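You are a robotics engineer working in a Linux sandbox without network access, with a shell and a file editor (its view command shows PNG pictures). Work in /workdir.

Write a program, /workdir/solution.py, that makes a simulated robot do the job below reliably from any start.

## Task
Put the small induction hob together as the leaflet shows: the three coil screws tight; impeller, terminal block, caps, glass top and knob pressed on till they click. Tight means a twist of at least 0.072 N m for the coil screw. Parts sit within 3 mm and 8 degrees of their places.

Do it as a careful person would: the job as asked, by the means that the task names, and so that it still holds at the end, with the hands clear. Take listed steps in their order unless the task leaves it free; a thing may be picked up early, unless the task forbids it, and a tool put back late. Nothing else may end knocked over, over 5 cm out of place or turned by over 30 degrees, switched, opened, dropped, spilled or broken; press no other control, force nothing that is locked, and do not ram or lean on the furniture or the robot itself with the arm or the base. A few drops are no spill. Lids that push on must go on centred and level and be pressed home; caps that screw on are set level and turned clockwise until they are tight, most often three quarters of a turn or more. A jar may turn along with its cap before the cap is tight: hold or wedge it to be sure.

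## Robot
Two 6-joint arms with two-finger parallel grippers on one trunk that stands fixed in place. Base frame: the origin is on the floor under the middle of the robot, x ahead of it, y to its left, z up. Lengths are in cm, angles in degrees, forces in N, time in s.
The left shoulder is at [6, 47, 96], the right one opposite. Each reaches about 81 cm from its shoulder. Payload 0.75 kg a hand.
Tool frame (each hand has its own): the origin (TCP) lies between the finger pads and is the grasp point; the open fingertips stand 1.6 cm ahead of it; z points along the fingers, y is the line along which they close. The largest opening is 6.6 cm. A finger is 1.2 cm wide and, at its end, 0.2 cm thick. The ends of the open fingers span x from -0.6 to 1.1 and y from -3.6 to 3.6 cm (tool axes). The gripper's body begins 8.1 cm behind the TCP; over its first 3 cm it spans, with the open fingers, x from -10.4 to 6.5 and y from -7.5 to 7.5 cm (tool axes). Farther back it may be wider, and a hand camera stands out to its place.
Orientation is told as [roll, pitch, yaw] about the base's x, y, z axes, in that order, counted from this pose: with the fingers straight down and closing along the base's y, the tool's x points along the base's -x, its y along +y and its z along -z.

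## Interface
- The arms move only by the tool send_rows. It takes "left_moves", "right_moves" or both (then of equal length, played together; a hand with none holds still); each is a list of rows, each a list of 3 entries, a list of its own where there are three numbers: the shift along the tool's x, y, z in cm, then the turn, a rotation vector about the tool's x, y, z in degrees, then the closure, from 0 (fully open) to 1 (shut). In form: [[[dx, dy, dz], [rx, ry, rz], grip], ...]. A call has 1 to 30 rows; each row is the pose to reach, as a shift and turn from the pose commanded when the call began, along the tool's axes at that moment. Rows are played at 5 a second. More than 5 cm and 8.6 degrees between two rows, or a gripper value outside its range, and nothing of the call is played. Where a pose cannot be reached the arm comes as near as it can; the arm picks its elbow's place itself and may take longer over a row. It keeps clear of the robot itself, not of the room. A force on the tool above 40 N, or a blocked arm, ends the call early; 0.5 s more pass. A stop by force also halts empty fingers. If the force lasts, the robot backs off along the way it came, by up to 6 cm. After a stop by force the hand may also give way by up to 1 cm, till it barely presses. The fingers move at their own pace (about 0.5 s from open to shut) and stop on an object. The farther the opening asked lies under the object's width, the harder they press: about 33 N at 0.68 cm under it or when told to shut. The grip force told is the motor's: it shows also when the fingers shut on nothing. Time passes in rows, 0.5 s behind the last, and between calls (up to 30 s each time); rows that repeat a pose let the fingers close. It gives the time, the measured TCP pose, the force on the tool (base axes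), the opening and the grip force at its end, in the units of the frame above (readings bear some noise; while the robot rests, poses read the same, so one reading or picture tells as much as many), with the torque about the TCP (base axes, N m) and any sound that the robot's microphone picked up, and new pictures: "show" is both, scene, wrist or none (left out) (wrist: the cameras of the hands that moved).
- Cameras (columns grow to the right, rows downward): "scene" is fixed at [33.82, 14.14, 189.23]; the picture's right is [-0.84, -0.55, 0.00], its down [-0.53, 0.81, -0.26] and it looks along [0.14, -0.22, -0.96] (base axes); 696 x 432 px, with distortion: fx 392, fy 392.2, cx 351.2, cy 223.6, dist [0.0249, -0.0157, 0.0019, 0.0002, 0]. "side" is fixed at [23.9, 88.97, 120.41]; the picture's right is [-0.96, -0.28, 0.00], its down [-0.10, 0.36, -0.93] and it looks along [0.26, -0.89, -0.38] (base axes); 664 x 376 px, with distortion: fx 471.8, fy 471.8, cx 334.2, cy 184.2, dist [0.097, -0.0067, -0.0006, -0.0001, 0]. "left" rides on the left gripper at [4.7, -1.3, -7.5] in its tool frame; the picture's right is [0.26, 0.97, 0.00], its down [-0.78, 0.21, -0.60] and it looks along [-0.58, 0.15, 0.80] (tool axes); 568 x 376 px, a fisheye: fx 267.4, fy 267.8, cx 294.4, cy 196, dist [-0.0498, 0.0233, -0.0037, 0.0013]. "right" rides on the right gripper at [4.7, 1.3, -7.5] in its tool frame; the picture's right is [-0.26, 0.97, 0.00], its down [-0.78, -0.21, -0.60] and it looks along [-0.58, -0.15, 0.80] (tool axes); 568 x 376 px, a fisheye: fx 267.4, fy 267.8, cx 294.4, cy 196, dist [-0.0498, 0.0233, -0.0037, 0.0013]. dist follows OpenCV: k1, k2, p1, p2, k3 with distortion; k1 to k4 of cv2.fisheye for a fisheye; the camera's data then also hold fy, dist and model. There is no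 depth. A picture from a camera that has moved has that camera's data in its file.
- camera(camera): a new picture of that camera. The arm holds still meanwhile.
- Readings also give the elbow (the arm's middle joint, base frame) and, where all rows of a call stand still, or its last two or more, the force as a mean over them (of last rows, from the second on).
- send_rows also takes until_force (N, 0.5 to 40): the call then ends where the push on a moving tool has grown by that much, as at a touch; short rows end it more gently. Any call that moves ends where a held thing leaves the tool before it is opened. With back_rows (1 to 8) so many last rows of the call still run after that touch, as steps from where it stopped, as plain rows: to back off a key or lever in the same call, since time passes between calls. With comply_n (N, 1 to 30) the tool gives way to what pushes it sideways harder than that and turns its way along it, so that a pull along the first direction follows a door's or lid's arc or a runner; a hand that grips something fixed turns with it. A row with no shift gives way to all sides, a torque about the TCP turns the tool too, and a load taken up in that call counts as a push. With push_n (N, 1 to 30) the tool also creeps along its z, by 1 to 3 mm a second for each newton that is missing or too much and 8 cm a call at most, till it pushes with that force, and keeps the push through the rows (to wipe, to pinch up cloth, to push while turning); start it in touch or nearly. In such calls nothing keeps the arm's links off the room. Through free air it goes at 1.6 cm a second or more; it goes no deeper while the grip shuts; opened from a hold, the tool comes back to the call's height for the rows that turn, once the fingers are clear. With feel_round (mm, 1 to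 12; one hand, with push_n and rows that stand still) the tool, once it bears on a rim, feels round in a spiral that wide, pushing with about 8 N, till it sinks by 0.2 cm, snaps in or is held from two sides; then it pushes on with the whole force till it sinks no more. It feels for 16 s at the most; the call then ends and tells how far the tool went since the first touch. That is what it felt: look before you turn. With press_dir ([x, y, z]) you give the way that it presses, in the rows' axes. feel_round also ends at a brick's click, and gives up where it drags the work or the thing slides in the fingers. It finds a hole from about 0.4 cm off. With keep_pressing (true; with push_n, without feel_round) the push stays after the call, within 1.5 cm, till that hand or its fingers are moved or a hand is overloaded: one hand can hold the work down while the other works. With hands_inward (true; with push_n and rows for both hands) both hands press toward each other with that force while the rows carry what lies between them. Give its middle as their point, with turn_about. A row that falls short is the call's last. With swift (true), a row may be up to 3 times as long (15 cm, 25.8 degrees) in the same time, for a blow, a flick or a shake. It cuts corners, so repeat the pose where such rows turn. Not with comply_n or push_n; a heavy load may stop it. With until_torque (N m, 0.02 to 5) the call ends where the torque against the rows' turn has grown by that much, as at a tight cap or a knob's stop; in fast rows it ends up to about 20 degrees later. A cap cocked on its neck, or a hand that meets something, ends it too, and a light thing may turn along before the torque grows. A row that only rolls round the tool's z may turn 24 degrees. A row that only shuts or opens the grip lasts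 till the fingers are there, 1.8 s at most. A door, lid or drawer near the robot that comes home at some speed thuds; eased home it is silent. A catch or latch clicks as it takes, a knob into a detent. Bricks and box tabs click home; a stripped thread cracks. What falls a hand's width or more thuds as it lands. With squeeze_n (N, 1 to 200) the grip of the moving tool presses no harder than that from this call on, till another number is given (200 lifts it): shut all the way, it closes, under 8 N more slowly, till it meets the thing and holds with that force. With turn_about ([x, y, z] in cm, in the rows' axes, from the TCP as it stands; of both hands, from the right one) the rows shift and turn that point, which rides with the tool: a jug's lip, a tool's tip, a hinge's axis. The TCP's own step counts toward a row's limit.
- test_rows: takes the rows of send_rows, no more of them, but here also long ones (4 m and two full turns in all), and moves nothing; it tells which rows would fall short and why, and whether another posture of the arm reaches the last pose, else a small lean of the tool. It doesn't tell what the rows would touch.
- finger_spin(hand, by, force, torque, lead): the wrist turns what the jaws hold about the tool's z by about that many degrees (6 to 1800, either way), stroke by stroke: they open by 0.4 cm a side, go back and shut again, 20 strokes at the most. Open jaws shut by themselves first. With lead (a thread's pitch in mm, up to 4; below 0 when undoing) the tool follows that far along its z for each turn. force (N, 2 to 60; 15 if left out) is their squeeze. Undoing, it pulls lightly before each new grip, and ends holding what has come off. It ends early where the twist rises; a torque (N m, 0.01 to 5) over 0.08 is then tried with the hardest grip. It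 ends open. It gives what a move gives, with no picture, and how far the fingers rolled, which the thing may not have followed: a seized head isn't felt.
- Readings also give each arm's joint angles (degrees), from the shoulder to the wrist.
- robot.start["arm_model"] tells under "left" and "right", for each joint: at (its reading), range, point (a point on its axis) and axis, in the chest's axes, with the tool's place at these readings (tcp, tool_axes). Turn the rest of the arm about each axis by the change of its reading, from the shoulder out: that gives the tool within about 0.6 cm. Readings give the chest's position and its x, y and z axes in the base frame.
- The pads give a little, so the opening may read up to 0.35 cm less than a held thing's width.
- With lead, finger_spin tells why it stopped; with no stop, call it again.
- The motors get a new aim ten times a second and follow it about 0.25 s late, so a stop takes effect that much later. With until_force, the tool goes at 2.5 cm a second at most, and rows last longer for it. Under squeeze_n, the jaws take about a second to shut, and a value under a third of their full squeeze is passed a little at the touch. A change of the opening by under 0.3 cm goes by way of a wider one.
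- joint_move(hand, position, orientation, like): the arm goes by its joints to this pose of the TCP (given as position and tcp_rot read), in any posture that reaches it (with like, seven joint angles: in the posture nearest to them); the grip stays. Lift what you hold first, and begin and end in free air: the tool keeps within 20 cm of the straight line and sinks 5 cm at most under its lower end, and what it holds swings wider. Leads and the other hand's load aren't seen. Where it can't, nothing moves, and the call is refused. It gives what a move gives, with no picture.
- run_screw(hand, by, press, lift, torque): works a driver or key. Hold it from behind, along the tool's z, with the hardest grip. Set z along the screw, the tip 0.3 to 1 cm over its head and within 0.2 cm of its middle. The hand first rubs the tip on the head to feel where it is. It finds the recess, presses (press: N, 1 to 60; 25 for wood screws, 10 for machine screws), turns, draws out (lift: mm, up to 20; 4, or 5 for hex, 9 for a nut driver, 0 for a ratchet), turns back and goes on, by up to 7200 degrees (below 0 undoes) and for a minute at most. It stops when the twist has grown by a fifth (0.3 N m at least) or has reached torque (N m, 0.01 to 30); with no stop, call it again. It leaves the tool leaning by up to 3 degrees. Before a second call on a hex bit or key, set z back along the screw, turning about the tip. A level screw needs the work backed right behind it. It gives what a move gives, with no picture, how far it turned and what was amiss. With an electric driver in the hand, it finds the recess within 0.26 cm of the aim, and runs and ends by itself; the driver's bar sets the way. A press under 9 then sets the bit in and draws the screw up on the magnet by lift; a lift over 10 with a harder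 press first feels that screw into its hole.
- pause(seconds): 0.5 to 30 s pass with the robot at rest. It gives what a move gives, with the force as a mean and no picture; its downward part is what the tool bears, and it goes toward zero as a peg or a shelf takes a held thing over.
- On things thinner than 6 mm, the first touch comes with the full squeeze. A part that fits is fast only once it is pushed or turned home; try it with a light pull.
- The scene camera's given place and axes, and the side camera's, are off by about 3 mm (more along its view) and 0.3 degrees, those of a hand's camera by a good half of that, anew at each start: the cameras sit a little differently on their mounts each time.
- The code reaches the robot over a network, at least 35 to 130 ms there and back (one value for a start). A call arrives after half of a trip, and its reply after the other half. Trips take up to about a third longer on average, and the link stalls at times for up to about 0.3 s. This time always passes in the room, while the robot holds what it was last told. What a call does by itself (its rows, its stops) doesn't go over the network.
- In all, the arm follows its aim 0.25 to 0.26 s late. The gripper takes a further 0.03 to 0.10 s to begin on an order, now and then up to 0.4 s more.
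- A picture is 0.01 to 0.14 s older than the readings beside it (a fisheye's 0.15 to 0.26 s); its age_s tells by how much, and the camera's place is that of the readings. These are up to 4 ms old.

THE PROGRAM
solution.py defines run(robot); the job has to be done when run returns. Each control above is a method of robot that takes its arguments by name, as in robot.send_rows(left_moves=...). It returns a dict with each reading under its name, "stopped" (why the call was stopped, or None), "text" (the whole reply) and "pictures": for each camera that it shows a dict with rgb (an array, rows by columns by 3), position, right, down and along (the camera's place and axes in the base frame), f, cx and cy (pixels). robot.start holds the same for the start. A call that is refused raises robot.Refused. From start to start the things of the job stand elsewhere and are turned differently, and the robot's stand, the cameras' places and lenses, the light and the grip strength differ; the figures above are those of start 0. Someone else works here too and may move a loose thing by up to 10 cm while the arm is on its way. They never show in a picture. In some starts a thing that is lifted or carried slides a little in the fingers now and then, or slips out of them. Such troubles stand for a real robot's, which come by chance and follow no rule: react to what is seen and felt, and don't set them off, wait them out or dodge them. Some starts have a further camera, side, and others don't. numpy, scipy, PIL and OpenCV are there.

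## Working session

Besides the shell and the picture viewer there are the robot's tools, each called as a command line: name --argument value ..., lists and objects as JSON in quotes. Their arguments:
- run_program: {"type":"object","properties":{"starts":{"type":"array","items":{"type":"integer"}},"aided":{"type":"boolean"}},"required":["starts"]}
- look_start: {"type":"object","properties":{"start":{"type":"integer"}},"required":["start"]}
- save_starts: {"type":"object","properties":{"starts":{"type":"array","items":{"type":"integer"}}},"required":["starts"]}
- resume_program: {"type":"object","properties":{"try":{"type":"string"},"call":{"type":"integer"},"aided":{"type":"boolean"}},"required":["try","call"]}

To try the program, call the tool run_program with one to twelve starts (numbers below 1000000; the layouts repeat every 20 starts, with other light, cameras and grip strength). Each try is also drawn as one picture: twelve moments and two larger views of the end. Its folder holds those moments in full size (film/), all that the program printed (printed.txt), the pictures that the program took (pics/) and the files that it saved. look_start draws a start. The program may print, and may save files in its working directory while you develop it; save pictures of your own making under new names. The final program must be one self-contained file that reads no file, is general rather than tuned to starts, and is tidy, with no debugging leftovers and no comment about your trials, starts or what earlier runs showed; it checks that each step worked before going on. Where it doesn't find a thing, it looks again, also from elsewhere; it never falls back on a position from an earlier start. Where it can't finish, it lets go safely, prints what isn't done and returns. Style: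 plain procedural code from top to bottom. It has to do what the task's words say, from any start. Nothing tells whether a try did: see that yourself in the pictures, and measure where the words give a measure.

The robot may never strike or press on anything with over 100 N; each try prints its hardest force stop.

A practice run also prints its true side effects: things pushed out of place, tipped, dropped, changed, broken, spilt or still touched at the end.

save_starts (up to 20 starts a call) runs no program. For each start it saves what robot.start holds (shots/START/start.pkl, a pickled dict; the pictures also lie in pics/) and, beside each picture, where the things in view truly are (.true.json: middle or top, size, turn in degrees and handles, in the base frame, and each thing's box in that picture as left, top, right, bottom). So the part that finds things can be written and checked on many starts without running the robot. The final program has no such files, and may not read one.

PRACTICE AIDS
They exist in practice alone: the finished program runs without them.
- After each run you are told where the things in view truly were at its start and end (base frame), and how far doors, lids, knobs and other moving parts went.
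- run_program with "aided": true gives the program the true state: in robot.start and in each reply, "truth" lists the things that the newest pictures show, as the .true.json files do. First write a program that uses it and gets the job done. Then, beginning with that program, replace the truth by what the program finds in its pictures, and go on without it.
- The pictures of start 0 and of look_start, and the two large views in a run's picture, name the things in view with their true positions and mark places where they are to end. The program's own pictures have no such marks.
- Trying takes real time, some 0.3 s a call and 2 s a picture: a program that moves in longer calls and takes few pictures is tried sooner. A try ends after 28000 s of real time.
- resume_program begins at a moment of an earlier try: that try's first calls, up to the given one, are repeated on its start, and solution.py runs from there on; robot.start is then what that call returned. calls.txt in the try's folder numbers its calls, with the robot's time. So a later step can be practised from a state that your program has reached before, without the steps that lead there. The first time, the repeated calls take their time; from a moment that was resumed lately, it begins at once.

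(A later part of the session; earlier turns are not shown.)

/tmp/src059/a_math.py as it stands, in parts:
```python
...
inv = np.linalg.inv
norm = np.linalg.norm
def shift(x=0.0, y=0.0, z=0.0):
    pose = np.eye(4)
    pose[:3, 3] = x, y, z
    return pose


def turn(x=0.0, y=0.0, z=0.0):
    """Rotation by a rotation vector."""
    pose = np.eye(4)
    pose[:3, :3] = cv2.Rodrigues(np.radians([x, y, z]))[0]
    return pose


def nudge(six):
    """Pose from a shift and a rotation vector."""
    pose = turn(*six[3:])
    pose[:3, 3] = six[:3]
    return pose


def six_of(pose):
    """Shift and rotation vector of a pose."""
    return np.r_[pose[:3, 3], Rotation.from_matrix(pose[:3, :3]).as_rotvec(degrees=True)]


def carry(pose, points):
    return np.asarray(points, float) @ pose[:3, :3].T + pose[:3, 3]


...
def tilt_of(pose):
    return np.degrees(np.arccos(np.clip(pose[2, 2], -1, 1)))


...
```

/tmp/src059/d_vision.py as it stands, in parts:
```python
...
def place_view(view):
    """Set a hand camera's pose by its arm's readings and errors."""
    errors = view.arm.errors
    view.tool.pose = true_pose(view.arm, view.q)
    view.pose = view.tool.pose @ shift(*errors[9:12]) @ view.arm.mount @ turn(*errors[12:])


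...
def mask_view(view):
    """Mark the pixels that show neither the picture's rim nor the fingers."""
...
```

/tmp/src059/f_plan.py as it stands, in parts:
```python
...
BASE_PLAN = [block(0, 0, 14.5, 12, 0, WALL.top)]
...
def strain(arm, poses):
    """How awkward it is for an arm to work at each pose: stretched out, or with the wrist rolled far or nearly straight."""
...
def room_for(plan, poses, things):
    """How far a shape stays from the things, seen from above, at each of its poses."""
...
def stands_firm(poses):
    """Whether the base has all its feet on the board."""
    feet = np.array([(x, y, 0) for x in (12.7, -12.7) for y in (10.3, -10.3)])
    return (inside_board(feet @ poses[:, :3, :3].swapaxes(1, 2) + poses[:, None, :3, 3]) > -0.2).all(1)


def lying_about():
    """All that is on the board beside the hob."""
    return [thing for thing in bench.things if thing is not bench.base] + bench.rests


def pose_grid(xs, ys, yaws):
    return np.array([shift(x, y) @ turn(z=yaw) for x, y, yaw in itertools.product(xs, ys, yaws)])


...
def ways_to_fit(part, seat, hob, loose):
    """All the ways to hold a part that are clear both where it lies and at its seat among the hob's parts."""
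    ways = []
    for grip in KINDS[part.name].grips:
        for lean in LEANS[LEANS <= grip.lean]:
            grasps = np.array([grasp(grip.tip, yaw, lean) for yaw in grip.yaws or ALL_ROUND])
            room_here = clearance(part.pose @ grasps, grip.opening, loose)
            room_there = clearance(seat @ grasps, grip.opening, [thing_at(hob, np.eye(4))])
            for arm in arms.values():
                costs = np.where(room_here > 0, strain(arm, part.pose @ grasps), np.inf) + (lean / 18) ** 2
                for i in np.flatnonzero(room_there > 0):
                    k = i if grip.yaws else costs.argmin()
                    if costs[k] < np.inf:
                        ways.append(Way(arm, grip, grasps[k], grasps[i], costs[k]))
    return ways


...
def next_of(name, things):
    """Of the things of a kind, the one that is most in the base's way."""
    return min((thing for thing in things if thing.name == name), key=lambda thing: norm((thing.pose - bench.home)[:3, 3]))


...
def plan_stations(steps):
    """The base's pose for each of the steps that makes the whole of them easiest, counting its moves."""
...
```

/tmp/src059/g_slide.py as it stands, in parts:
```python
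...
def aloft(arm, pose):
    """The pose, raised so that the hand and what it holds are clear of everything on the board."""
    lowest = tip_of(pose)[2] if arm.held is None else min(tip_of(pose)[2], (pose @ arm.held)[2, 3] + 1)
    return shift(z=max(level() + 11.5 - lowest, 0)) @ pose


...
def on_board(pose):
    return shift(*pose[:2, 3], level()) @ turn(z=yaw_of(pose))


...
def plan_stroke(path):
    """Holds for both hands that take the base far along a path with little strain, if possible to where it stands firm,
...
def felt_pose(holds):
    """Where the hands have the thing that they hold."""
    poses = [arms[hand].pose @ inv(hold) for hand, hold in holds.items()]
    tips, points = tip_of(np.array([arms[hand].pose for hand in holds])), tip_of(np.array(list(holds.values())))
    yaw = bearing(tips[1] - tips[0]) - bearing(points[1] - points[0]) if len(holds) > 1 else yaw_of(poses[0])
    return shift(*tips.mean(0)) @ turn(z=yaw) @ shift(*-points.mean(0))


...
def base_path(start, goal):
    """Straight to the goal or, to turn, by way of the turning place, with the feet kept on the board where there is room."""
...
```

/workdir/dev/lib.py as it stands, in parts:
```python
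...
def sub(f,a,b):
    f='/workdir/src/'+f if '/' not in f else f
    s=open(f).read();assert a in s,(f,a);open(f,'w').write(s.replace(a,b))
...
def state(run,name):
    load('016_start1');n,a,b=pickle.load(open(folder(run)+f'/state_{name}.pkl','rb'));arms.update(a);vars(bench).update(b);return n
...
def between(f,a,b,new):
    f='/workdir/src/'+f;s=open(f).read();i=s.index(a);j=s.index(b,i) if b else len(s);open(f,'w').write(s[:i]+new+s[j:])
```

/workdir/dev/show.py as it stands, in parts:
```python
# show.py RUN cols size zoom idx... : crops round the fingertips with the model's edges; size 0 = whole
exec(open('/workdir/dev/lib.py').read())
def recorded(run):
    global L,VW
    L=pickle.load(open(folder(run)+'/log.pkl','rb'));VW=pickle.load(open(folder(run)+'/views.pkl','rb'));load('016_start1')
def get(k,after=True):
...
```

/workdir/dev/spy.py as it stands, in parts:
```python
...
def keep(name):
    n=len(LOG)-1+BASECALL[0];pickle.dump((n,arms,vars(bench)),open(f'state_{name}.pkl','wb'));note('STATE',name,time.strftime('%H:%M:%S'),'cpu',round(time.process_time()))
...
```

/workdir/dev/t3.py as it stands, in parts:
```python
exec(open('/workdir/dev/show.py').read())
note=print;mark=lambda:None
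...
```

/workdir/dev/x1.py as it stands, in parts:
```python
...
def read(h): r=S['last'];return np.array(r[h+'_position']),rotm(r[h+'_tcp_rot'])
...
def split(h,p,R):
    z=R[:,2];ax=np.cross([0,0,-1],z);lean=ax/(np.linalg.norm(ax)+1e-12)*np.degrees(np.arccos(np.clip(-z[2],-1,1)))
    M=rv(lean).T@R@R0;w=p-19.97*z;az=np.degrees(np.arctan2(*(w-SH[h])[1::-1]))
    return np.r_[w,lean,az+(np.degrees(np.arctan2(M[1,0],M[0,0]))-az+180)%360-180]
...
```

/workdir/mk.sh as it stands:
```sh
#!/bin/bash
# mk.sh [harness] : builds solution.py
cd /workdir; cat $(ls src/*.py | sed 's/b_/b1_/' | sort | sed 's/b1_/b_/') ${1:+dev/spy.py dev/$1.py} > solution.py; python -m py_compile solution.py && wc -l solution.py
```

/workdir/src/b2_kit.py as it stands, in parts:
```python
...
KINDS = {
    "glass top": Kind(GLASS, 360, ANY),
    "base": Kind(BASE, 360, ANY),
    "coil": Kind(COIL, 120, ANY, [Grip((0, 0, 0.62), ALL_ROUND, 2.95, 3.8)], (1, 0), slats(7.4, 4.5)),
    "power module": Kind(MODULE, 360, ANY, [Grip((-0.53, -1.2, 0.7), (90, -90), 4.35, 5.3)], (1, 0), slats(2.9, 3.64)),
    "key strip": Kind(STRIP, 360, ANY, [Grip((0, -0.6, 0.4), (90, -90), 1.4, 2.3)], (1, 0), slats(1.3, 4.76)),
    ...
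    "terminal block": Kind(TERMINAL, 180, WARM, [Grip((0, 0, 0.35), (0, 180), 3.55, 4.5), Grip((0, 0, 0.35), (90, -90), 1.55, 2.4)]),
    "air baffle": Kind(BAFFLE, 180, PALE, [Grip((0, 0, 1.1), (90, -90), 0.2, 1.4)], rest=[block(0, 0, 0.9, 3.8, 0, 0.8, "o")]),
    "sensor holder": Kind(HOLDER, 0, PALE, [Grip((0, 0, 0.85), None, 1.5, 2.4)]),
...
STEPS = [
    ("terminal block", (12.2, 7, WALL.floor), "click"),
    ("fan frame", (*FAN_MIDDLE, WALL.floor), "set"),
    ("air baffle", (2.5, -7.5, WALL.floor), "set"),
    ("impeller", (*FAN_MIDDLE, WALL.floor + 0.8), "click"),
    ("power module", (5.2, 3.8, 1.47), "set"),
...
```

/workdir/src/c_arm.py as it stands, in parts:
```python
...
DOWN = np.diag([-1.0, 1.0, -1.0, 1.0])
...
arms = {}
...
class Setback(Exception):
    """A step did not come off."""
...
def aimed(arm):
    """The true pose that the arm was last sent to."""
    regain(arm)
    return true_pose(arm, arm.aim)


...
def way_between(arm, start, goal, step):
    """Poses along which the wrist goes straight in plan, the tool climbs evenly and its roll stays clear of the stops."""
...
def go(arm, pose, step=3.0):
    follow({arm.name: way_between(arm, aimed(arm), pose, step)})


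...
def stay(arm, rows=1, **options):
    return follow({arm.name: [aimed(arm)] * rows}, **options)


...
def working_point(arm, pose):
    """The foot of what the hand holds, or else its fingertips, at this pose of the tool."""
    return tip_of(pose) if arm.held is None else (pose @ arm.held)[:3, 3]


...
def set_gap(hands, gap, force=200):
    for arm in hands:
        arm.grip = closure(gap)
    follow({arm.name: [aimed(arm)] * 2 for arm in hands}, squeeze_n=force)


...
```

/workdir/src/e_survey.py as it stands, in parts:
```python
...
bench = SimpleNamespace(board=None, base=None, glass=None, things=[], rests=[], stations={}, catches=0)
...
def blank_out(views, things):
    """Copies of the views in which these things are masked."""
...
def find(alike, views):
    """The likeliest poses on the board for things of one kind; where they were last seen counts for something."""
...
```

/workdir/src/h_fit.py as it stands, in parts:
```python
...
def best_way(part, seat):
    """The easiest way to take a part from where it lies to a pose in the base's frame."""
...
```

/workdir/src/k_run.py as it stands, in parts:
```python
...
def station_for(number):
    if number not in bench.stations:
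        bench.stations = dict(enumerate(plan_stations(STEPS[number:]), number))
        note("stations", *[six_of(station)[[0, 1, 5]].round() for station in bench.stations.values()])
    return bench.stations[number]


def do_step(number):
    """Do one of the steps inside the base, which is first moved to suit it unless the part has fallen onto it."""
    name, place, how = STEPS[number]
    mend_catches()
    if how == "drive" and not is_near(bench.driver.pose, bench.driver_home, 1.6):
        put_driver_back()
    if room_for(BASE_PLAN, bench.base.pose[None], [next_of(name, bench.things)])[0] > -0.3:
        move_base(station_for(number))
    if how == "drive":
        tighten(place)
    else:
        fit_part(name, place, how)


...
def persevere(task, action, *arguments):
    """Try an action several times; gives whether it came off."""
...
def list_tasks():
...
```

```bash
cd /workdir && python - <<'E'
exec(open('/workdir/dev/lib.py').read())
sub('f_plan.py','''costs = np.where(room_here > 0, strain(arm, part.pose @ grasps), np.inf) + (lean / 18) ** 2
''','''costs = np.where(room_here > 0, strain(arm, part.pose @ grasps), np.inf) + (lean / 18) ** 2 + norm(grip.tip[:2])
''')
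sub('k_run.py','''def do_step(number):
    """Do one of the steps inside the base, which is first moved to suit it unless the part has fallen onto it."""''','''def haul_in(part, place):
    """Slide the base, with a part that has fallen onto it, to where a hand best reaches both that part and its seat."""
    base, others = bench.base, [thing for thing in lying_about() if thing is not part]
    riding = inv(base.pose) @ part.pose
    stations = pose_grid(range(-8, 1), range(-5, 6), [0]) @ on_board(base.pose)
    stations = np.array([base.pose, *stations[stands_firm(stations) & (room_for(BASE_PLAN, stations, others) > 0.6)]])
    points = (stations[:, None] @ [riding, shift(*place)])[..., :3, 3]
    stretches = [norm(points - arm.shoulder, axis=-1).max(1) for arm in arms.values()]
    move_base(stations[np.min(stretches, axis=0).argmin()])
    part.pose = base.pose @ riding


def do_step(number):
    """Bring the base to where one of the steps inside it can be done, and do that step."""''')
sub('k_run.py','''    if room_for(BASE_PLAN, bench.base.pose[None], [next_of(name, bench.things)])[0] > -0.3:
        move_base(station_for(number))
''','''    part = next_of(name, bench.things)
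    if room_for(BASE_PLAN, bench.base.pose[None], [part])[0] < -1:
        haul_in(part, place)
    else:
        move_base(station_for(number))
''')
E
cat > dev/x12.py <<'E'
START=int(os.getcwd().split('start')[-1])
DROPS={47:{'coil':.35},48:{'coil':.65},49:{'coil':1.,'aside':.5},50:{'power module':.8},51:{'drive':1.},52:{'key strip':.6,'back':.7},53:{'fan frame':.9},54:{'glass':0}}.get(START,{})
def spill(key,arm,goal):
    if key in DROPS:
        s=DROPS.pop(key);go(arm,aloft(arm,aimed(arm)))
        w=way_between(arm,aimed(arm),aloft(arm,goal),.5);go(arm,w[int(s*(len(w)-1))])
        note('TEST DROP',key,six_of(arm.pose@arm.held))
        try: set_gap([arm],arm.gap+1.2);stay(arm,4)
        except Setback: pass
        set_gap([arm],0);raise Setback('test drop')
_set_in,_drive,_set_down,_carry=set_in,drive_screw,set_down,carry_glass
def set_in(arm,part,seat,how): spill(part.name,arm,bench.base.pose@seat@inv(arm.held));_set_in(arm,part,seat,how)
def drive_screw(arm,place):
    if place==STEPS[18][1]: spill('drive',arm,shift(*carry(bench.base.pose,place)-working_point(arm,arm.pose))@arm.pose)
    _drive(arm,place)
def set_down(arm,place):
    if arm.cargo is bench.driver: spill('back' if place is bench.driver_home else 'aside',arm,place@inv(arm.held))
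    _set_down(arm,place)
def carry_glass(holds,goal):
    if 'glass' in DROPS:
        DROPS.pop('glass');_carry(holds,felt_pose(holds));a=arms['left'];note('TEST DROP glass')
        try: set_gap([a],6.4);stay(a,4)
        except Setback: pass
        set_gap([a],0);raise Setback('test drop')
    _carry(holds,goal)
def main():
    for i,t in enumerate(list_tasks()):
        if not persevere(*t): return persevere('x',withdraw)
        keep(f't{i+1}')
    print('DONE')
E
cat > dev/t4.py <<'E'
exec(open('/workdir/dev/show.py').read())
note=print;mark=lambda:None
state('059:46','t14');c=next_of('coil',bench.things);seat=shift(2.5,0,3.6)
def move_base(s):
    print(six_of(s),plan_stroke(base_path(bench.base.pose,s))[1]);bench.base.pose=s
for p in ((54.57,2.92,79.14,3.4,1.1,99.5),(58,-8,79.5,10,0,60),(61,-16,78,20,0,30)):
    bench.base.pose=shift(54.36,-.3,75.22)@turn(z=90);c.pose=nudge(np.array(p));haul_in(c,(2.5,0,3.6))
    w=best_way(c,seat);print(w.arm.name,round(tilt_of(w.take@DOWN)),w.cost)
for s in (37,41,45):
    recorded(f'059:{s}');V=[get(k) for k in range(1,25)];get(26)
    for v in V: place_view(v);mask_view(v)
    T=bench.things;bench.things=[];i=[t.name for t in T].index('air baffle');print(T[i].pose[:3,3]);T[i].pose=np.eye(4)
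    find([T[i]],blank_out(V,T[:i]))
state('059:37','t2')
for t in bench.things:
    if t is not bench.base: t.shape=KINDS[t.name].shape
print([six_of(s)[[0,1,5]].round() for s in plan_stations(STEPS)])
E
python dev/t4.py; grep -m1 stations runs/059_start37/notes.txt; ./mk.sh x12
```

```text
[54.36  4.7  75.21  0.    0.   90.  ] 7
left 25 2.0357767146480494
162 c72 v25 stations [ 57. -4. -180.] [ 54. -2. -90.] [ 54. -2. -90.] [ 54. -2. -90.] [ 54. -2. -90.] [59. 12. 0.] [59. 12. 0.] [59. 12. 0.] [54. 9. 90.] [54. 9. 90.] [54. -1. 90.] [54. -1. 90.] [54. -1. 90.] [54. -1. 90.] [ 55. -4. -90.] [ 55. -4. -90.] [ 56. 12. -180.] [ 56. 12. -180.] [54. 9. 90.] [54. -4. 90.] [54. -4. 90.]
2404 solution.py
Traceback (most recent call last):
  File "/workdir/dev/t4.py", line 7, in <module>
    bench.base.pose=shift(54.36,-.3,75.22)@turn(z=90);c.pose=nudge(np.array(p));haul_in(c,(2.5,0,3.6))
                                                                                ~~~~~~~^^^^^^^^^^^^^^^
  File "/workdir/src/k_run.py", line 20, in haul_in
    move_base(stations[np.min(stretches, axis=0).argmin()])
    ~~~~~~~~~^^^^^^^^^^^^^^^^^^^^^^^^^^^^^^^^^^^^^^^^^^^^^^
  File "/workdir/dev/t4.py", line 5, in move_base
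    print(six_of(s),plan_stroke(base_path(bench.base.pose,s))[1]);bench.base.pose=s
                    ~~~~~~~~~~~^^^^^^^^^^^^^^^^^^^^^^^^^^^^^^
  File "/workdir/src/g_slide.py", line 70, in plan_stroke
    cost, i, j, count = min(strokes)
                        ~~~^^^^^^^^^
ValueError: min() iterable argument is empty
```

```bash
cd /workdir && python - <<'E'
exec(open('/workdir/dev/lib.py').read())
between('k_run.py','def haul_in','    name, place, how = STEPS[number]\n    mend','''def do_step(number):
    """Do one of the steps inside the base, which is first moved to suit it unless the part has fallen onto it."""
''')
sub('k_run.py','''    part = next_of(name, bench.things)
    if room_for(BASE_PLAN, bench.base.pose[None], [part])[0] < -1:
        haul_in(part, place)
    else:
''','''    if room_for(BASE_PLAN, bench.base.pose[None], [next_of(name, bench.things)])[0] > -1.5:
''')
s=open('/workdir/dev/t4.py').read()
i=s.index('def move_base');j=s.index('for s in (37')
open('/workdir/dev/t4.py','w').write(s[:i]+'''L0=LEANS;K0=KINDS['coil']
for LEANS,ml in ((L0,35),(np.r_[L0,40,45],45)):
  KINDS['coil']=K0._replace(grips=[K0.grips[0]._replace(lean=ml)])
  for p in ((54.57,2.92,79.14,3.4,1.1,99.5),(57,-4,79.3,10,0,70),(58,-8,79.5,10,0,60),(58,-8,79.5,-15,0,60),(60,-12,80.5,0,-15,45),(61,-16,78,20,0,30),(62,-19,77,20,0,20),(62,-21,76,5,5,10)):
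    bench.base.pose=shift(54.36,-.3,75.22)@turn(z=90);c.pose=nudge(np.array(p))
    try: w=best_way(c,seat);print(p,w.arm.name,round(tilt_of(w.take@DOWN)),w.cost)
    except Setback: print(p,'none')
LEANS=L0;KINDS['coil']=K0
'''+s[j:])
E
python dev/t4.py
```

```text
(54.57, 2.92, 79.14, 3.4, 1.1, 99.5) left 30 3.477855705220092
(57, -4, 79.3, 10, 0, 70) right 35 3.842380100930921
(58, -8, 79.5, 10, 0, 60) right 35 4.0692114544843
(58, -8, 79.5, -15, 0, 60) right 35 3.790965404873217
(60, -12, 80.5, 0, -15, 45) right 35 3.9260790983628446
(61, -16, 78, 20, 0, 30) none
(62, -19, 77, 20, 0, 20) right 35 3.9788260159942817
(62, -21, 76, 5, 5, 10) right 35 3.9635838342225247
(54.57, 2.92, 79.14, 3.4, 1.1, 99.5) left 30 3.477855705220092
(57, -4, 79.3, 10, 0, 70) right 35 3.842380100930921
(58, -8, 79.5, 10, 0, 60) right 40 5.0247374083424585
(58, -8, 79.5, -15, 0, 60) right 35 3.790965404873217
(60, -12, 80.5, 0, -15, 45) right 35 3.9260790983628446
(61, -16, 78, 20, 0, 30) none
(62, -19, 77, 20, 0, 20) right 35 3.9788260159942817
(62, -21, 76, 5, 5, 10) right 35 3.9635838342225247
[ 46.88 -41.09  75.12]
find air baffle [0.91 0.76] [ 46.88 -41.07  75.12] [73.4  22.94 75.12]
[ 46.79 -41.27  75.23]
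find air baffle [0.91 0.76] [ 46.79 -41.26  75.23] [ 46.79 -40.83  75.23]
[ 46.75 -41.31  75.21]
find air baffle [0.91 0.73] [ 46.75 -41.3   75.21] [73.7  22.64 75.22]
[array([  57.,   -4., -180.]), array([ 54.,  -2., -90.]), array([ 54.,  -2., -90.]), array([ 54.,  -2., -90.]), array([ 54.,  -2., -90.]), array([59., 12.,  0.]), array([59., 12.,  0.]), array([59., 12.,  0.]), array([54.,  9., 90.]), array([54.,  9., 90.]), array([54., -1., 90.]), array([54., -1., 90.]), array([54., -1., 90.]), array([54., -1., 90.]), array([ 55.,  -4., -90.]), array([ 55.,  -4., -90.]), array([  56.,   12., -180.]), array([  56.,   12., -180.]), array([54.,  9., 90.]), array([54., -4., 90.]), array([54., -4., 90.])]
```

```bash
cd /workdir && ./mk.sh x12; df -h /workdir | tail -1; du -sh runs
```

```text
2389 solution.py
/dev/vda        252G  7.7G   74G  10% /
6.2G	runs
```

run_program --starts '[47,48,49,50,51,52,53,54,55,56,57,58]'

```text
start 47: the program crashed; ended at 0 s after 0 calls; force stops 0; side effects: none; picture: runs/065_start47/film.png
truly, at the start (base frame, cm): cooling fan frame middle [69.8, -41.5, 76.0], turned -90.0 degrees; green power module middle [49.8, -23.5, 77.1], turned -90.0 degrees; key and display strip middle [39.8, -1.5, 78.1], turned -90.0 degrees; touch key spring middle [52.8, -34.5, 76.0], turned -90.0 degrees; touch key spring middle [52.8, -39.0, 76.0], turned -90.0 degrees; air baffle middle [46.8, -41.5, 76.3], turned -90.0 degrees; induction coil middle [65.4, -25.5, 76.8], turned -90.0 degrees; sensor holder middle [52.8, -43.5, 75.9], turned -90.0 degrees; heat sensor middle [40.8, -32.5, 76.0], turned -90.0 degrees; fan impeller middle [60.3, -41.5, 75.9], turned -90.0 degrees; red retaining cap middle [39.8, 15.0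, 75.8], turned -90.0 degrees; red retaining cap middle [39.8, 19.4, 75.8], turned -90.0 degrees; red retaining cap middle [39.8, 23.8, 75.8], turned -90.0 degrees; red retaining cap middle [39.8, 28.2, 75.8], turned -90.0 degrees; mains terminal block middle [46.8, -34.0, 76.0], turned -90.0 degrees; coil screw middle [40.8, -17.5, 75.8], turned -90.0 degrees
truly, at the end (base frame, cm): cooling fan frame middle [69.8, -41.5, 76.0], turned -90.0 degrees; green power module middle [49.8, -23.5, 77.1], turned -90.0 degrees; key and display strip middle [39.8, -1.5, 78.1], turned -90.0 degrees; touch key spring middle [52.8, -34.5, 76.0], turned -90.0 degrees; touch key spring middle [52.8, -39.0, 76.0], turned -90.0 degrees; air baffle middle [46.8, -41.5, 76.3], turned -90.0 degrees; induction coil middle [65.4, -25.5, 76.8], turned -90.0 degrees; sensor holder middle [52.8, -43.5, 75.9], turned -90.0 degrees; heat sensor middle [40.8, -32.5, 76.0], turned -90.0 degrees; fan impeller middle [60.3, -41.5, 75.9], turned -90.0 degrees; red retaining cap middle [39.8, 15.0, 75.8], turned -90.0 degrees; red retaining cap middle [39.8, 19.4, 75.8], turned -90.0 degrees; red retaining cap middle [39.8, 23.8, 75.8], turned -90.0 degrees; red retaining cap middle [39.8, 28.2, 75.8], turned -90.0 degrees; mains terminal block middle [46.8, -34.0, 76.0], turned -90.0 degrees; coil screw middle [40.8, -17.5, 75.8], turned -90.0 degrees
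Traceback (most recent call last):
  File "solution.py", line 2355, in run
    if RESUME: recall(which(robot));take_readings(robot.start)
       ^^^^^^
NameError: name 'RESUME' is not defined

start 48: the program crashed; ended at 0 s after 0 calls; force stops 0; side effects: none; picture: runs/065_start48/film.png
truly, at the start (base frame, cm): cooling fan frame middle [69.8, -41.5, 76.0], turned -90.0 degrees; green power module middle [49.8, -23.5, 77.1], turned -90.0 degrees; key and display strip middle [39.8, -1.5, 78.1], turned -90.0 degrees; touch key spring middle [52.8, -34.5, 76.0], turned -90.0 degrees; touch key spring middle [52.8, -39.0, 76.0], turned -90.0 degrees; air baffle middle [46.8, -41.5, 76.3], turned -90.0 degrees; induction coil middle [65.4, -25.5, 76.8], turned -90.0 degrees; sensor holder middle [52.8, -43.5, 75.9], turned -90.0 degrees; heat sensor middle [40.8, -32.5, 76.0], turned -90.0 degrees; fan impeller middle [60.3, -41.5, 75.9], turned -90.0 degrees; red retaining cap middle [39.8, 15.0, 75.8], turned -90.0 degrees; red retaining cap middle [39.8, 19.4, 75.8], turned -90.0 degrees; red retaining cap middle [39.8, 23.8, 75.8], turned -90.0 degrees; red retaining cap middle [39.8, 28.2, 75.8], turned -90.0 degrees; mains terminal block middle [46.8, -34.0, 76.0], turned -90.0 degrees; coil screw middle [40.8, -17.5, 75.8], turned -90.0 degrees
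truly, at the end (base frame, cm): cooling fan frame middle [69.8, -41.5, 76.0], turned -90.0 degrees; green power module middle [49.8, -23.5, 77.1], turned -90.0 degrees; key and display strip middle [39.8, -1.5, 78.1], turned -90.0 degrees; touch key spring middle [52.8, -34.5, 76.0], turned -90.0 degrees; touch key spring middle [52.8, -39.0, 76.0], turned -90.0 degrees; air baffle middle [46.8, -41.5, 76.3], turned -90.0 degrees; induction coil middle [65.4, -25.5, 76.8], turned -90.0 degrees; sensor holder middle [52.8, -43.5, 75.9], turned -90.0 degrees; heat sensor middle [40.8, -32.5, 76.0], turned -90.0 degrees; fan impeller middle [60.3, -41.5, 75.9], turned -90.0 degrees; red retaining cap middle [39.8, 15.0, 75.8], turned -90.0 degrees; red retaining cap middle [39.8, 19.4, 75.8], turned -90.0 degrees; red retaining cap middle [39.8, 23.8, 75.8], turned -90.0 degrees; red retaining cap middle [39.8, 28.2, 75.8], turned -90.0 degrees; mains terminal block middle [46.8, -34.0, 76.0], turned -90.0 degrees; coil screw middle [40.8, -17.5, 75.8], turned -90.0 degrees
Traceback (most recent call last):
  File "solution.py", line 2355, in run
    if RESUME: recall(which(robot));take_readings(robot.start)
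       ^^^^^^
NameError: name 'RESUME' is not defined

start 49: the program crashed; ended at 0 s after 0 calls; force stops 0; side effects: none; picture: runs/065_start49/film.png
truly, at the start (base frame, cm): cooling fan frame middle [69.8, -41.5, 76.0], turned -90.0 degrees; green power module middle [49.8, -23.5, 77.1], turned -90.0 degrees; key and display strip middle [39.8, -1.5, 78.1], turned -90.0 degrees; touch key spring middle [52.8, -34.5, 76.0], turned -90.0 degrees; touch key spring middle [52.8, -39.0, 76.0], turned -90.0 degrees; air baffle middle [46.8, -41.5, 76.3], turned -90.0 degrees; induction coil middle [65.4, -25.5, 76.8], turned -90.0 degrees; sensor holder middle [52.8, -43.5, 75.9], turned -90.0 degrees; heat sensor middle [40.8, -32.5, 76.0], turned -90.0 degrees; fan impeller middle [60.3, -41.5, 75.9], turned -90.0 degrees; red retaining cap middle [39.8, 15.0, 75.8], turned -90.0 degrees; red retaining cap middle [39.8, 19.4, 75.8], turned -90.0 degrees; red retaining cap middle [39.8, 23.8, 75.8], turned -90.0 degrees; red retaining cap middle [39.8, 28.2, 75.8], turned -90.0 degrees; mains terminal block middle [46.8, -34.0, 76.0], turned -90.0 degrees; coil screw middle [40.8, -17.5, 75.8], turned -90.0 degrees
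truly, at the end (base frame, cm): cooling fan frame middle [69.8, -41.5, 76.0], turned -90.0 degrees; green power module middle [49.8, -23.5, 77.1], turned -90.0 degrees; key and display strip middle [39.8, -1.5, 78.1], turned -90.0 degrees; touch key spring middle [52.8, -34.5, 76.0], turned -90.0 degrees; touch key spring middle [52.8, -39.0, 76.0], turned -90.0 degrees; air baffle middle [46.8, -41.5, 76.3], turned -90.0 degrees; induction coil middle [65.4, -25.5, 76.8], turned -90.0 degrees; sensor holder middle [52.8, -43.5, 75.9], turned -90.0 degrees; heat sensor middle [40.8, -32.5, 76.0], turned -90.0 degrees; fan impeller middle [60.3, -41.5, 75.9], turned -90.0 degrees; red retaining cap middle [39.8, 15.0, 75.8], turned -90.0 degrees; red retaining cap middle [39.8, 19.4, 75.8], turned -90.0 degrees; red retaining cap middle [39.8, 23.8, 75.8], turned -90.0 degrees; red retaining cap middle [39.8, 28.2, 75.8], turned -90.0 degrees; mains terminal block middle [46.8, -34.0, 76.0], turned -90.0 degrees; coil screw middle [40.8, -17.5, 75.8], turned -90.0 degrees
Traceback (most recent call last):
  File "solution.py", line 2355, in run
    if RESUME: recall(which(robot));take_readings(robot.start)
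       ^^^^^^
NameError: name 'RESUME' is not defined

start 50: the program crashed; ended at 0 s after 0 calls; force stops 0; side effects: none; picture: runs/065_start50/film.png
truly, at the start (base frame, cm): cooling fan frame middle [69.8, -41.5, 76.0], turned -90.0 degrees; green power module middle [49.8, -23.5, 77.1], turned -90.0 degrees; key and display strip middle [39.8, -1.5, 78.1], turned -90.0 degrees; touch key spring middle [52.8, -34.5, 76.0], turned -90.0 degrees; touch key spring middle [52.8, -39.0, 76.0], turned -90.0 degrees; air baffle middle [46.8, -41.5, 76.3], turned -90.0 degrees; induction coil middle [65.4, -25.5, 76.8], turned -90.0 degrees; sensor holder middle [52.8, -43.5, 75.9], turned -90.0 degrees; heat sensor middle [40.8, -32.5, 76.0], turned -90.0 degrees; fan impeller middle [60.3, -41.5, 75.9], turned -90.0 degrees; red retaining cap middle [39.8, 15.0, 75.8], turned -90.0 degrees; red retaining cap middle [39.8, 19.4, 75.8], turned -90.0 degrees; red retaining cap middle [39.8, 23.8, 75.8], turned -90.0 degrees; red retaining cap middle [39.8, 28.2, 75.8], turned -90.0 degrees; mains terminal block middle [46.8, -34.0, 76.0], turned -90.0 degrees; coil screw middle [40.8, -17.5, 75.8], turned -90.0 degrees
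truly, at the end (base frame, cm): cooling fan frame middle [69.8, -41.5, 76.0], turned -90.0 degrees; green power module middle [49.8, -23.5, 77.1], turned -90.0 degrees; key and display strip middle [39.8, -1.5, 78.1], turned -90.0 degrees; touch key spring middle [52.8, -34.5, 76.0], turned -90.0 degrees; touch key spring middle [52.8, -39.0, 76.0], turned -90.0 degrees; air baffle middle [46.8, -41.5, 76.3], turned -90.0 degrees; induction coil middle [65.4, -25.5, 76.8], turned -90.0 degrees; sensor holder middle [52.8, -43.5, 75.9], turned -90.0 degrees; heat sensor middle [40.8, -32.5, 76.0], turned -90.0 degrees; fan impeller middle [60.3, -41.5, 75.9], turned -90.0 degrees; red retaining cap middle [39.8, 15.0, 75.8], turned -90.0 degrees; red retaining cap middle [39.8, 19.4, 75.8], turned -90.0 degrees; red retaining cap middle [39.8, 23.8, 75.8], turned -90.0 degrees; red retaining cap middle [39.8, 28.2, 75.8], turned -90.0 degrees; mains terminal block middle [46.8, -34.0, 76.0], turned -90.0 degrees; coil screw middle [40.8, -17.5, 75.8], turned -90.0 degrees
Traceback (most recent call last):
  File "solution.py", line 2355, in run
    if RESUME: recall(which(robot));take_readings(robot.start)
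       ^^^^^^
NameError: name 'RESUME' is not defined

start 51: the program crashed; ended at 0 s after 0 calls; force stops 0; side effects: none; picture: runs/065_start51/film.png
truly, at the start (base frame, cm): cooling fan frame middle [69.8, -41.5, 76.0], turned -90.0 degrees; green power module middle [49.8, -23.5, 77.1], turned -90.0 degrees; key and display strip middle [39.8, -1.5, 78.1], turned -90.0 degrees; touch key spring middle [52.8, -34.5, 76.0], turned -90.0 degrees; touch key spring middle [52.8, -39.0, 76.0], turned -90.0 degrees; air baffle middle [46.8, -41.5, 76.3], turned -90.0 degrees; induction coil middle [65.4, -25.5, 76.8], turned -90.0 degrees; sensor holder middle [52.8, -43.5, 75.9], turned -90.0 degrees; heat sensor middle [40.8, -32.5, 76.0], turned -90.0 degrees; fan impeller middle [60.3, -41.5, 75.9], turned -90.0 degrees; red retaining cap middle [39.8, 15.0, 75.8], turned -90.0 degrees; red retaining cap middle [39.8, 19.4, 75.8], turned -90.0 degrees; red retaining cap middle [39.8, 23.8, 75.8], turned -90.0 degrees; red retaining cap middle [39.8, 28.2, 75.8], turned -90.0 degrees; mains terminal block middle [46.8, -34.0, 76.0], turned -90.0 degrees; coil screw middle [40.8, -17.5, 75.8], turned -90.0 degrees
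truly, at the end (base frame, cm): cooling fan frame middle [69.8, -41.5, 76.0], turned -90.0 degrees; green power module middle [49.8, -23.5, 77.1], turned -90.0 degrees; key and display strip middle [39.8, -1.5, 78.1], turned -90.0 degrees; touch key spring middle [52.8, -34.5, 76.0], turned -90.0 degrees; touch key spring middle [52.8, -39.0, 76.0], turned -90.0 degrees; air baffle middle [46.8, -41.5, 76.3], turned -90.0 degrees; induction coil middle [65.4, -25.5, 76.8], turned -90.0 degrees; sensor holder middle [52.8, -43.5, 75.9], turned -90.0 degrees; heat sensor middle [40.8, -32.5, 76.0], turned -90.0 degrees; fan impeller middle [60.3, -41.5, 75.9], turned -90.0 degrees; red retaining cap middle [39.8, 15.0, 75.8], turned -90.0 degrees; red retaining cap middle [39.8, 19.4, 75.8], turned -90.0 degrees; red retaining cap middle [39.8, 23.8, 75.8], turned -90.0 degrees; red retaining cap middle [39.8, 28.2, 75.8], turned -90.0 degrees; mains terminal block middle [46.8, -34.0, 76.0], turned -90.0 degrees; coil screw middle [40.8, -17.5, 75.8], turned -90.0 degrees
Traceback (most recent call last):
  File "solution.py", line 2355, in run
    if RESUME: recall(which(robot));take_readings(robot.start)
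       ^^^^^^
NameError: name 'RESUME' is not defined

start 52: the program crashed; ended at 0 s after 0 calls; force stops 0; side effects: none; picture: runs/065_start52/film.png
truly, at the start (base frame, cm): cooling fan frame middle [69.8, -41.5, 76.0], turned -90.0 degrees; green power module middle [49.8, -23.5, 77.1], turned -90.0 degrees; key and display strip middle [39.8, -1.5, 78.1], turned -90.0 degrees; touch key spring middle [52.8, -34.5, 76.0], turned -90.0 degrees; touch key spring middle [52.8, -39.0, 76.0], turned -90.0 degrees; air baffle middle [46.8, -41.5, 76.3], turned -90.0 degrees; induction coil middle [65.4, -25.5, 76.8], turned -90.0 degrees; sensor holder middle [52.8, -43.5, 75.9], turned -90.0 degrees; heat sensor middle [40.8, -32.5, 76.0], turned -90.0 degrees; fan impeller middle [60.3, -41.5, 75.9], turned -90.0 degrees; red retaining cap middle [39.8, 15.0, 75.8], turned -90.0 degrees; red retaining cap middle [39.8, 19.4, 75.8], turned -90.0 degrees; red retaining cap middle [39.8, 23.8, 75.8], turned -90.0 degrees; red retaining cap middle [39.8, 28.2, 75.8], turned -90.0 degrees; mains terminal block middle [46.8, -34.0, 76.0], turned -90.0 degrees; coil screw middle [40.8, -17.5, 75.8], turned -90.0 degrees
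truly, at the end (base frame, cm): cooling fan frame middle [69.8, -41.5, 76.0], turned -90.0 degrees; green power module middle [49.8, -23.5, 77.1], turned -90.0 degrees; key and display strip middle [39.8, -1.5, 78.1], turned -90.0 degrees; touch key spring middle [52.8, -34.5, 76.0], turned -90.0 degrees; touch key spring middle [52.8, -39.0, 76.0], turned -90.0 degrees; air baffle middle [46.8, -41.5, 76.3], turned -90.0 degrees; induction coil middle [65.4, -25.5, 76.8], turned -90.0 degrees; sensor holder middle [52.8, -43.5, 75.9], turned -90.0 degrees; heat sensor middle [40.8, -32.5, 76.0], turned -90.0 degrees; fan impeller middle [60.3, -41.5, 75.9], turned -90.0 degrees; red retaining cap middle [39.8, 15.0, 75.8], turned -90.0 degrees; red retaining cap middle [39.8, 19.4, 75.8], turned -90.0 degrees; red retaining cap middle [39.8, 23.8, 75.8], turned -90.0 degrees; red retaining cap middle [39.8, 28.2, 75.8], turned -90.0 degrees; mains terminal block middle [46.8, -34.0, 76.0], turned -90.0 degrees; coil screw middle [40.8, -17.5, 75.8], turned -90.0 degrees
Traceback (most recent call last):
  File "solution.py", line 2355, in run
    if RESUME: recall(which(robot));take_readings(robot.start)
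       ^^^^^^
NameError: name 'RESUME' is not defined

start 53: the program crashed; ended at 0 s after 0 calls; force stops 0; side effects: none; picture: runs/065_start53/film.png
truly, at the start (base frame, cm): cooling fan frame middle [69.8, -41.5, 76.0], turned -90.0 degrees; green power module middle [49.8, -23.5, 77.1], turned -90.0 degrees; key and display strip middle [39.8, -1.5, 78.1], turned -90.0 degrees; touch key spring middle [52.8, -34.5, 76.0], turned -90.0 degrees; touch key spring middle [52.8, -39.0, 76.0], turned -90.0 degrees; air baffle middle [46.8, -41.5, 76.3], turned -90.0 degrees; induction coil middle [65.4, -25.5, 76.8], turned -90.0 degrees; sensor holder middle [52.8, -43.5, 75.9], turned -90.0 degrees; heat sensor middle [40.8, -32.5, 76.0], turned -90.0 degrees; fan impeller middle [60.3, -41.5, 75.9], turned -90.0 degrees; red retaining cap middle [39.8, 15.0, 75.8], turned -90.0 degrees; red retaining cap middle [39.8, 19.4, 75.8], turned -90.0 degrees; red retaining cap middle [39.8, 23.8, 75.8], turned -90.0 degrees; red retaining cap middle [39.8, 28.2, 75.8], turned -90.0 degrees; mains terminal block middle [46.8, -34.0, 76.0], turned -90.0 degrees; coil screw middle [40.8, -17.5, 75.8], turned -90.0 degrees
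truly, at the end (base frame, cm): cooling fan frame middle [69.8, -41.5, 76.0], turned -90.0 degrees; green power module middle [49.8, -23.5, 77.1], turned -90.0 degrees; key and display strip middle [39.8, -1.5, 78.1], turned -90.0 degrees; touch key spring middle [52.8, -34.5, 76.0], turned -90.0 degrees; touch key spring middle [52.8, -39.0, 76.0], turned -90.0 degrees; air baffle middle [46.8, -41.5, 76.3], turned -90.0 degrees; induction coil middle [65.4, -25.5, 76.8], turned -90.0 degrees; sensor holder middle [52.8, -43.5, 75.9], turned -90.0 degrees; heat sensor middle [40.8, -32.5, 76.0], turned -90.0 degrees; fan impeller middle [60.3, -41.5, 75.9], turned -90.0 degrees; red retaining cap middle [39.8, 15.0, 75.8], turned -90.0 degrees; red retaining cap middle [39.8, 19.4, 75.8], turned -90.0 degrees; red retaining cap middle [39.8, 23.8, 75.8], turned -90.0 degrees; red retaining cap middle [39.8, 28.2, 75.8], turned -90.0 degrees; mains terminal block middle [46.8, -34.0, 76.0], turned -90.0 degrees; coil screw middle [40.8, -17.5, 75.8], turned -90.0 degrees
Traceback (most recent call last):
  File "solution.py", line 2355, in run
    if RESUME: recall(which(robot));take_readings(robot.start)
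       ^^^^^^
NameError: name 'RESUME' is not defined

start 54: the program crashed; ended at 0 s after 0 calls; force stops 0; side effects: none; picture: runs/065_start54/film.png
truly, at the start (base frame, cm): cooling fan frame middle [69.8, -41.5, 76.0], turned -90.0 degrees; green power module middle [49.8, -23.5, 77.1], turned -90.0 degrees; key and display strip middle [39.8, -1.5, 78.1], turned -90.0 degrees; touch key spring middle [52.8, -34.5, 76.0], turned -90.0 degrees; touch key spring middle [52.8, -39.0, 76.0], turned -90.0 degrees; air baffle middle [46.8, -41.5, 76.3], turned -90.0 degrees; induction coil middle [65.4, -25.5, 76.8], turned -90.0 degrees; sensor holder middle [52.8, -43.5, 75.9], turned -90.0 degrees; heat sensor middle [40.8, -32.5, 76.0], turned -90.0 degrees; fan impeller middle [60.3, -41.5, 75.9], turned -90.0 degrees; red retaining cap middle [39.8, 15.0, 75.8], turned -90.0 degrees; red retaining cap middle [39.8, 19.4, 75.8], turned -90.0 degrees; red retaining cap middle [39.8, 23.8, 75.8], turned -90.0 degrees; red retaining cap middle [39.8, 28.2, 75.8], turned -90.0 degrees; mains terminal block middle [46.8, -34.0, 76.0], turned -90.0 degrees; glass hob top middle [59.0, 27.5, 76.5], turned -90.0 degrees
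truly, at the end (base frame, cm): cooling fan frame middle [69.8, -41.5, 76.0], turned -90.0 degrees; green power module middle [49.8, -23.5, 77.1], turned -90.0 degrees; key and display strip middle [39.8, -1.5, 78.1], turned -90.0 degrees; touch key spring middle [52.8, -34.5, 76.0], turned -90.0 degrees; touch key spring middle [52.8, -39.0, 76.0], turned -90.0 degrees; air baffle middle [46.8, -41.5, 76.3], turned -90.0 degrees; induction coil middle [65.4, -25.5, 76.8], turned -90.0 degrees; sensor holder middle [52.8, -43.5, 75.9], turned -90.0 degrees; heat sensor middle [40.8, -32.5, 76.0], turned -90.0 degrees; fan impeller middle [60.3, -41.5, 75.9], turned -90.0 degrees; red retaining cap middle [39.8, 15.0, 75.8], turned -90.0 degrees; red retaining cap middle [39.8, 19.4, 75.8], turned -90.0 degrees; red retaining cap middle [39.8, 23.8, 75.8], turned -90.0 degrees; red retaining cap middle [39.8, 28.2, 75.8], turned -90.0 degrees; mains terminal block middle [46.8, -34.0, 76.0], turned -90.0 degrees; glass hob top middle [59.0, 27.5, 76.5], turned -90.0 degrees
Traceback (most recent call last):
  File "solution.py", line 2355, in run
    if RESUME: recall(which(robot));take_readings(robot.start)
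       ^^^^^^
NameError: name 'RESUME' is not defined

start 55: the program crashed; ended at 0 s after 0 calls; force stops 0; side effects: none; picture: runs/065_start55/film.png
truly, at the start (base frame, cm): cooling fan frame middle [69.8, -41.5, 76.0], turned -90.0 degrees; green power module middle [49.8, -23.5, 77.1], turned -90.0 degrees; key and display strip middle [39.8, -1.5, 78.1], turned -90.0 degrees; touch key spring middle [52.8, -34.5, 76.0], turned -90.0 degrees; touch key spring middle [52.8, -39.0, 76.0], turned -90.0 degrees; air baffle middle [46.8, -41.5, 76.3], turned -90.0 degrees; induction coil middle [65.4, -25.5, 76.8], turned -90.0 degrees; sensor holder middle [52.8, -43.5, 75.9], turned -90.0 degrees; heat sensor middle [40.8, -32.5, 76.0], turned -90.0 degrees; fan impeller middle [60.3, -41.5, 75.9], turned -90.0 degrees; red retaining cap middle [39.8, 15.0, 75.8], turned -90.0 degrees; red retaining cap middle [39.8, 19.4, 75.8], turned -90.0 degrees; red retaining cap middle [39.8, 23.8, 75.8], turned -90.0 degrees; red retaining cap middle [39.8, 28.2, 75.8], turned -90.0 degrees; mains terminal block middle [46.8, -34.0, 76.0], turned -90.0 degrees; coil screw middle [40.8, -17.5, 75.8], turned -90.0 degrees
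truly, at the end (base frame, cm): cooling fan frame middle [69.8, -41.5, 76.0], turned -90.0 degrees; green power module middle [49.8, -23.5, 77.1], turned -90.0 degrees; key and display strip middle [39.8, -1.5, 78.1], turned -90.0 degrees; touch key spring middle [52.8, -34.5, 76.0], turned -90.0 degrees; touch key spring middle [52.8, -39.0, 76.0], turned -90.0 degrees; air baffle middle [46.8, -41.5, 76.3], turned -90.0 degrees; induction coil middle [65.4, -25.5, 76.8], turned -90.0 degrees; sensor holder middle [52.8, -43.5, 75.9], turned -90.0 degrees; heat sensor middle [40.8, -32.5, 76.0], turned -90.0 degrees; fan impeller middle [60.3, -41.5, 75.9], turned -90.0 degrees; red retaining cap middle [39.8, 15.0, 75.8], turned -90.0 degrees; red retaining cap middle [39.8, 19.4, 75.8], turned -90.0 degrees; red retaining cap middle [39.8, 23.8, 75.8], turned -90.0 degrees; red retaining cap middle [39.8, 28.2, 75.8], turned -90.0 degrees; mains terminal block middle [46.8, -34.0, 76.0], turned -90.0 degrees; coil screw middle [40.8, -17.5, 75.8], turned -90.0 degrees
Traceback (most recent call last):
  File "solution.py", line 2355, in run
    if RESUME: recall(which(robot));take_readings(robot.start)
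       ^^^^^^
NameError: name 'RESUME' is not defined

start 56: the program crashed; ended at 0 s after 0 calls; force stops 0; side effects: none; picture: runs/065_start56/film.png
truly, at the start (base frame, cm): cooling fan frame middle [69.8, -41.5, 76.0], turned -90.0 degrees; green power module middle [49.8, -23.5, 77.1], turned -90.0 degrees; key and display strip middle [39.8, -1.5, 78.1], turned -90.0 degrees; touch key spring middle [52.8, -34.5, 76.0], turned -90.0 degrees; touch key spring middle [52.8, -39.0, 76.0], turned -90.0 degrees; air baffle middle [46.8, -41.5, 76.3], turned -90.0 degrees; induction coil middle [65.4, -25.5, 76.8], turned -90.0 degrees; sensor holder middle [52.8, -43.5, 75.9], turned -90.0 degrees; heat sensor middle [40.8, -32.5, 76.0], turned -90.0 degrees; fan impeller middle [60.3, -41.5, 75.9], turned -90.0 degrees; red retaining cap middle [39.8, 15.0, 75.8], turned -90.0 degrees; red retaining cap middle [39.8, 19.4, 75.8], turned -90.0 degrees; red retaining cap middle [39.8, 23.8, 75.8], turned -90.0 degrees; red retaining cap middle [39.8, 28.2, 75.8], turned -90.0 degrees; mains terminal block middle [46.8, -34.0, 76.0], turned -90.0 degrees; coil screw middle [40.8, -17.5, 75.8], turned -90.0 degrees
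truly, at the end (base frame, cm): cooling fan frame middle [69.8, -41.5, 76.0], turned -90.0 degrees; green power module middle [49.8, -23.5, 77.1], turned -90.0 degrees; key and display strip middle [39.8, -1.5, 78.1], turned -90.0 degrees; touch key spring middle [52.8, -34.5, 76.0], turned -90.0 degrees; touch key spring middle [52.8, -39.0, 76.0], turned -90.0 degrees; air baffle middle [46.8, -41.5, 76.3], turned -90.0 degrees; induction coil middle [65.4, -25.5, 76.8], turned -90.0 degrees; sensor holder middle [52.8, -43.5, 75.9], turned -90.0 degrees; heat sensor middle [40.8, -32.5, 76.0], turned -90.0 degrees; fan impeller middle [60.3, -41.5, 75.9], turned -90.0 degrees; red retaining cap middle [39.8, 15.0, 75.8], turned -90.0 degrees; red retaining cap middle [39.8, 19.4, 75.8], turned -90.0 degrees; red retaining cap middle [39.8, 23.8, 75.8], turned -90.0 degrees; red retaining cap middle [39.8, 28.2, 75.8], turned -90.0 degrees; mains terminal block middle [46.8, -34.0, 76.0], turned -90.0 degrees; coil screw middle [40.8, -17.5, 75.8], turned -90.0 degrees
Traceback (most recent call last):
  File "solution.py", line 2355, in run
    if RESUME: recall(which(robot));take_readings(robot.start)
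       ^^^^^^
NameError: name 'RESUME' is not defined

start 57: the program crashed; ended at 0 s after 0 calls; force stops 0; side effects: none; picture: runs/065_start57/film.png
truly, at the start (base frame, cm): cooling fan frame middle [69.8, -41.5, 76.0], turned -90.0 degrees; green power module middle [49.8, -23.5, 77.1], turned -90.0 degrees; key and display strip middle [39.8, -1.5, 78.1], turned -90.0 degrees; touch key spring middle [52.8, -34.5, 76.0], turned -90.0 degrees; touch key spring middle [52.8, -39.0, 76.0], turned -90.0 degrees; air baffle middle [46.8, -41.5, 76.3], turned -90.0 degrees; induction coil middle [65.4, -25.5, 76.8], turned -90.0 degrees; sensor holder middle [52.8, -43.5, 75.9], turned -90.0 degrees; heat sensor middle [40.8, -32.5, 76.0], turned -90.0 degrees; fan impeller middle [60.3, -41.5, 75.9], turned -90.0 degrees; red retaining cap middle [39.8, 15.0, 75.8], turned -90.0 degrees; red retaining cap middle [39.8, 19.4, 75.8], turned -90.0 degrees; red retaining cap middle [39.8, 23.8, 75.8], turned -90.0 degrees; red retaining cap middle [39.8, 28.2, 75.8], turned -90.0 degrees; mains terminal block middle [46.8, -34.0, 76.0], turned -90.0 degrees; coil screw middle [40.8, -17.5, 75.8], turned -90.0 degrees
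truly, at the end (base frame, cm): cooling fan frame middle [69.8, -41.5, 76.0], turned -90.0 degrees; green power module middle [49.8, -23.5, 77.1], turned -90.0 degrees; key and display strip middle [39.8, -1.5, 78.1], turned -90.0 degrees; touch key spring middle [52.8, -34.5, 76.0], turned -90.0 degrees; touch key spring middle [52.8, -39.0, 76.0], turned -90.0 degrees; air baffle middle [46.8, -41.5, 76.3], turned -90.0 degrees; induction coil middle [65.4, -25.5, 76.8], turned -90.0 degrees; sensor holder middle [52.8, -43.5, 75.9], turned -90.0 degrees; heat sensor middle [40.8, -32.5, 76.0], turned -90.0 degrees; fan impeller middle [60.3, -41.5, 75.9], turned -90.0 degrees; red retaining cap middle [39.8, 15.0, 75.8], turned -90.0 degrees; red retaining cap middle [39.8, 19.4, 75.8], turned -90.0 degrees; red retaining cap middle [39.8, 23.8, 75.8], turned -90.0 degrees; red retaining cap middle [39.8, 28.2, 75.8], turned -90.0 degrees; mains terminal block middle [46.8, -34.0, 76.0], turned -90.0 degrees; coil screw middle [40.8, -17.5, 75.8], turned -90.0 degrees
Traceback (most recent call last):
  File "solution.py", line 2355, in run
    if RESUME: recall(which(robot));take_readings(robot.start)
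       ^^^^^^
NameError: name 'RESUME' is not defined

start 58: the program crashed; ended at 0 s after 0 calls; force stops 0; side effects: none; picture: runs/065_start58/film.png
truly, at the start (base frame, cm): cooling fan frame middle [69.8, -41.5, 76.0], turned -90.0 degrees; green power module middle [49.8, -23.5, 77.1], turned -90.0 degrees; key and display strip middle [39.8, -1.5, 78.1], turned -90.0 degrees; touch key spring middle [52.8, -34.5, 76.0], turned -90.0 degrees; touch key spring middle [52.8, -39.0, 76.0], turned -90.0 degrees; air baffle middle [46.8, -41.5, 76.3], turned -90.0 degrees; induction coil middle [65.4, -25.5, 76.8], turned -90.0 degrees; sensor holder middle [52.8, -43.5, 75.9], turned -90.0 degrees; heat sensor middle [40.8, -32.5, 76.0], turned -90.0 degrees; fan impeller middle [60.3, -41.5, 75.9], turned -90.0 degrees; red retaining cap middle [39.8, 15.0, 75.8], turned -90.0 degrees; red retaining cap middle [39.8, 19.4, 75.8], turned -90.0 degrees; red retaining cap middle [39.8, 23.8, 75.8], turned -90.0 degrees; red retaining cap middle [39.8, 28.2, 75.8], turned -90.0 degrees; mains terminal block middle [46.8, -34.0, 76.0], turned -90.0 degrees; coil screw middle [40.8, -17.5, 75.8], turned -90.0 degrees
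truly, at the end (base frame, cm): cooling fan frame middle [69.8, -41.5, 76.0], turned -90.0 degrees; green power module middle [49.8, -23.5, 77.1], turned -90.0 degrees; key and display strip middle [39.8, -1.5, 78.1], turned -90.0 degrees; touch key spring middle [52.8, -34.5, 76.0], turned -90.0 degrees; touch key spring middle [52.8, -39.0, 76.0], turned -90.0 degrees; air baffle middle [46.8, -41.5, 76.3], turned -90.0 degrees; induction coil middle [65.4, -25.5, 76.8], turned -90.0 degrees; sensor holder middle [52.8, -43.5, 75.9], turned -90.0 degrees; heat sensor middle [40.8, -32.5, 76.0], turned -90.0 degrees; fan impeller middle [60.3, -41.5, 75.9], turned -90.0 degrees; red retaining cap middle [39.8, 15.0, 75.8], turned -90.0 degrees; red retaining cap middle [39.8, 19.4, 75.8], turned -90.0 degrees; red retaining cap middle [39.8, 23.8, 75.8], turned -90.0 degrees; red retaining cap middle [39.8, 28.2, 75.8], turned -90.0 degrees; mains terminal block middle [46.8, -34.0, 76.0], turned -90.0 degrees; coil screw middle [40.8, -17.5, 75.8], turned -90.0 degrees
Traceback (most recent call last):
  File "solution.py", line 2355, in run
    if RESUME: recall(which(robot));take_readings(robot.start)
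       ^^^^^^
NameError: name 'RESUME' is not defined
```

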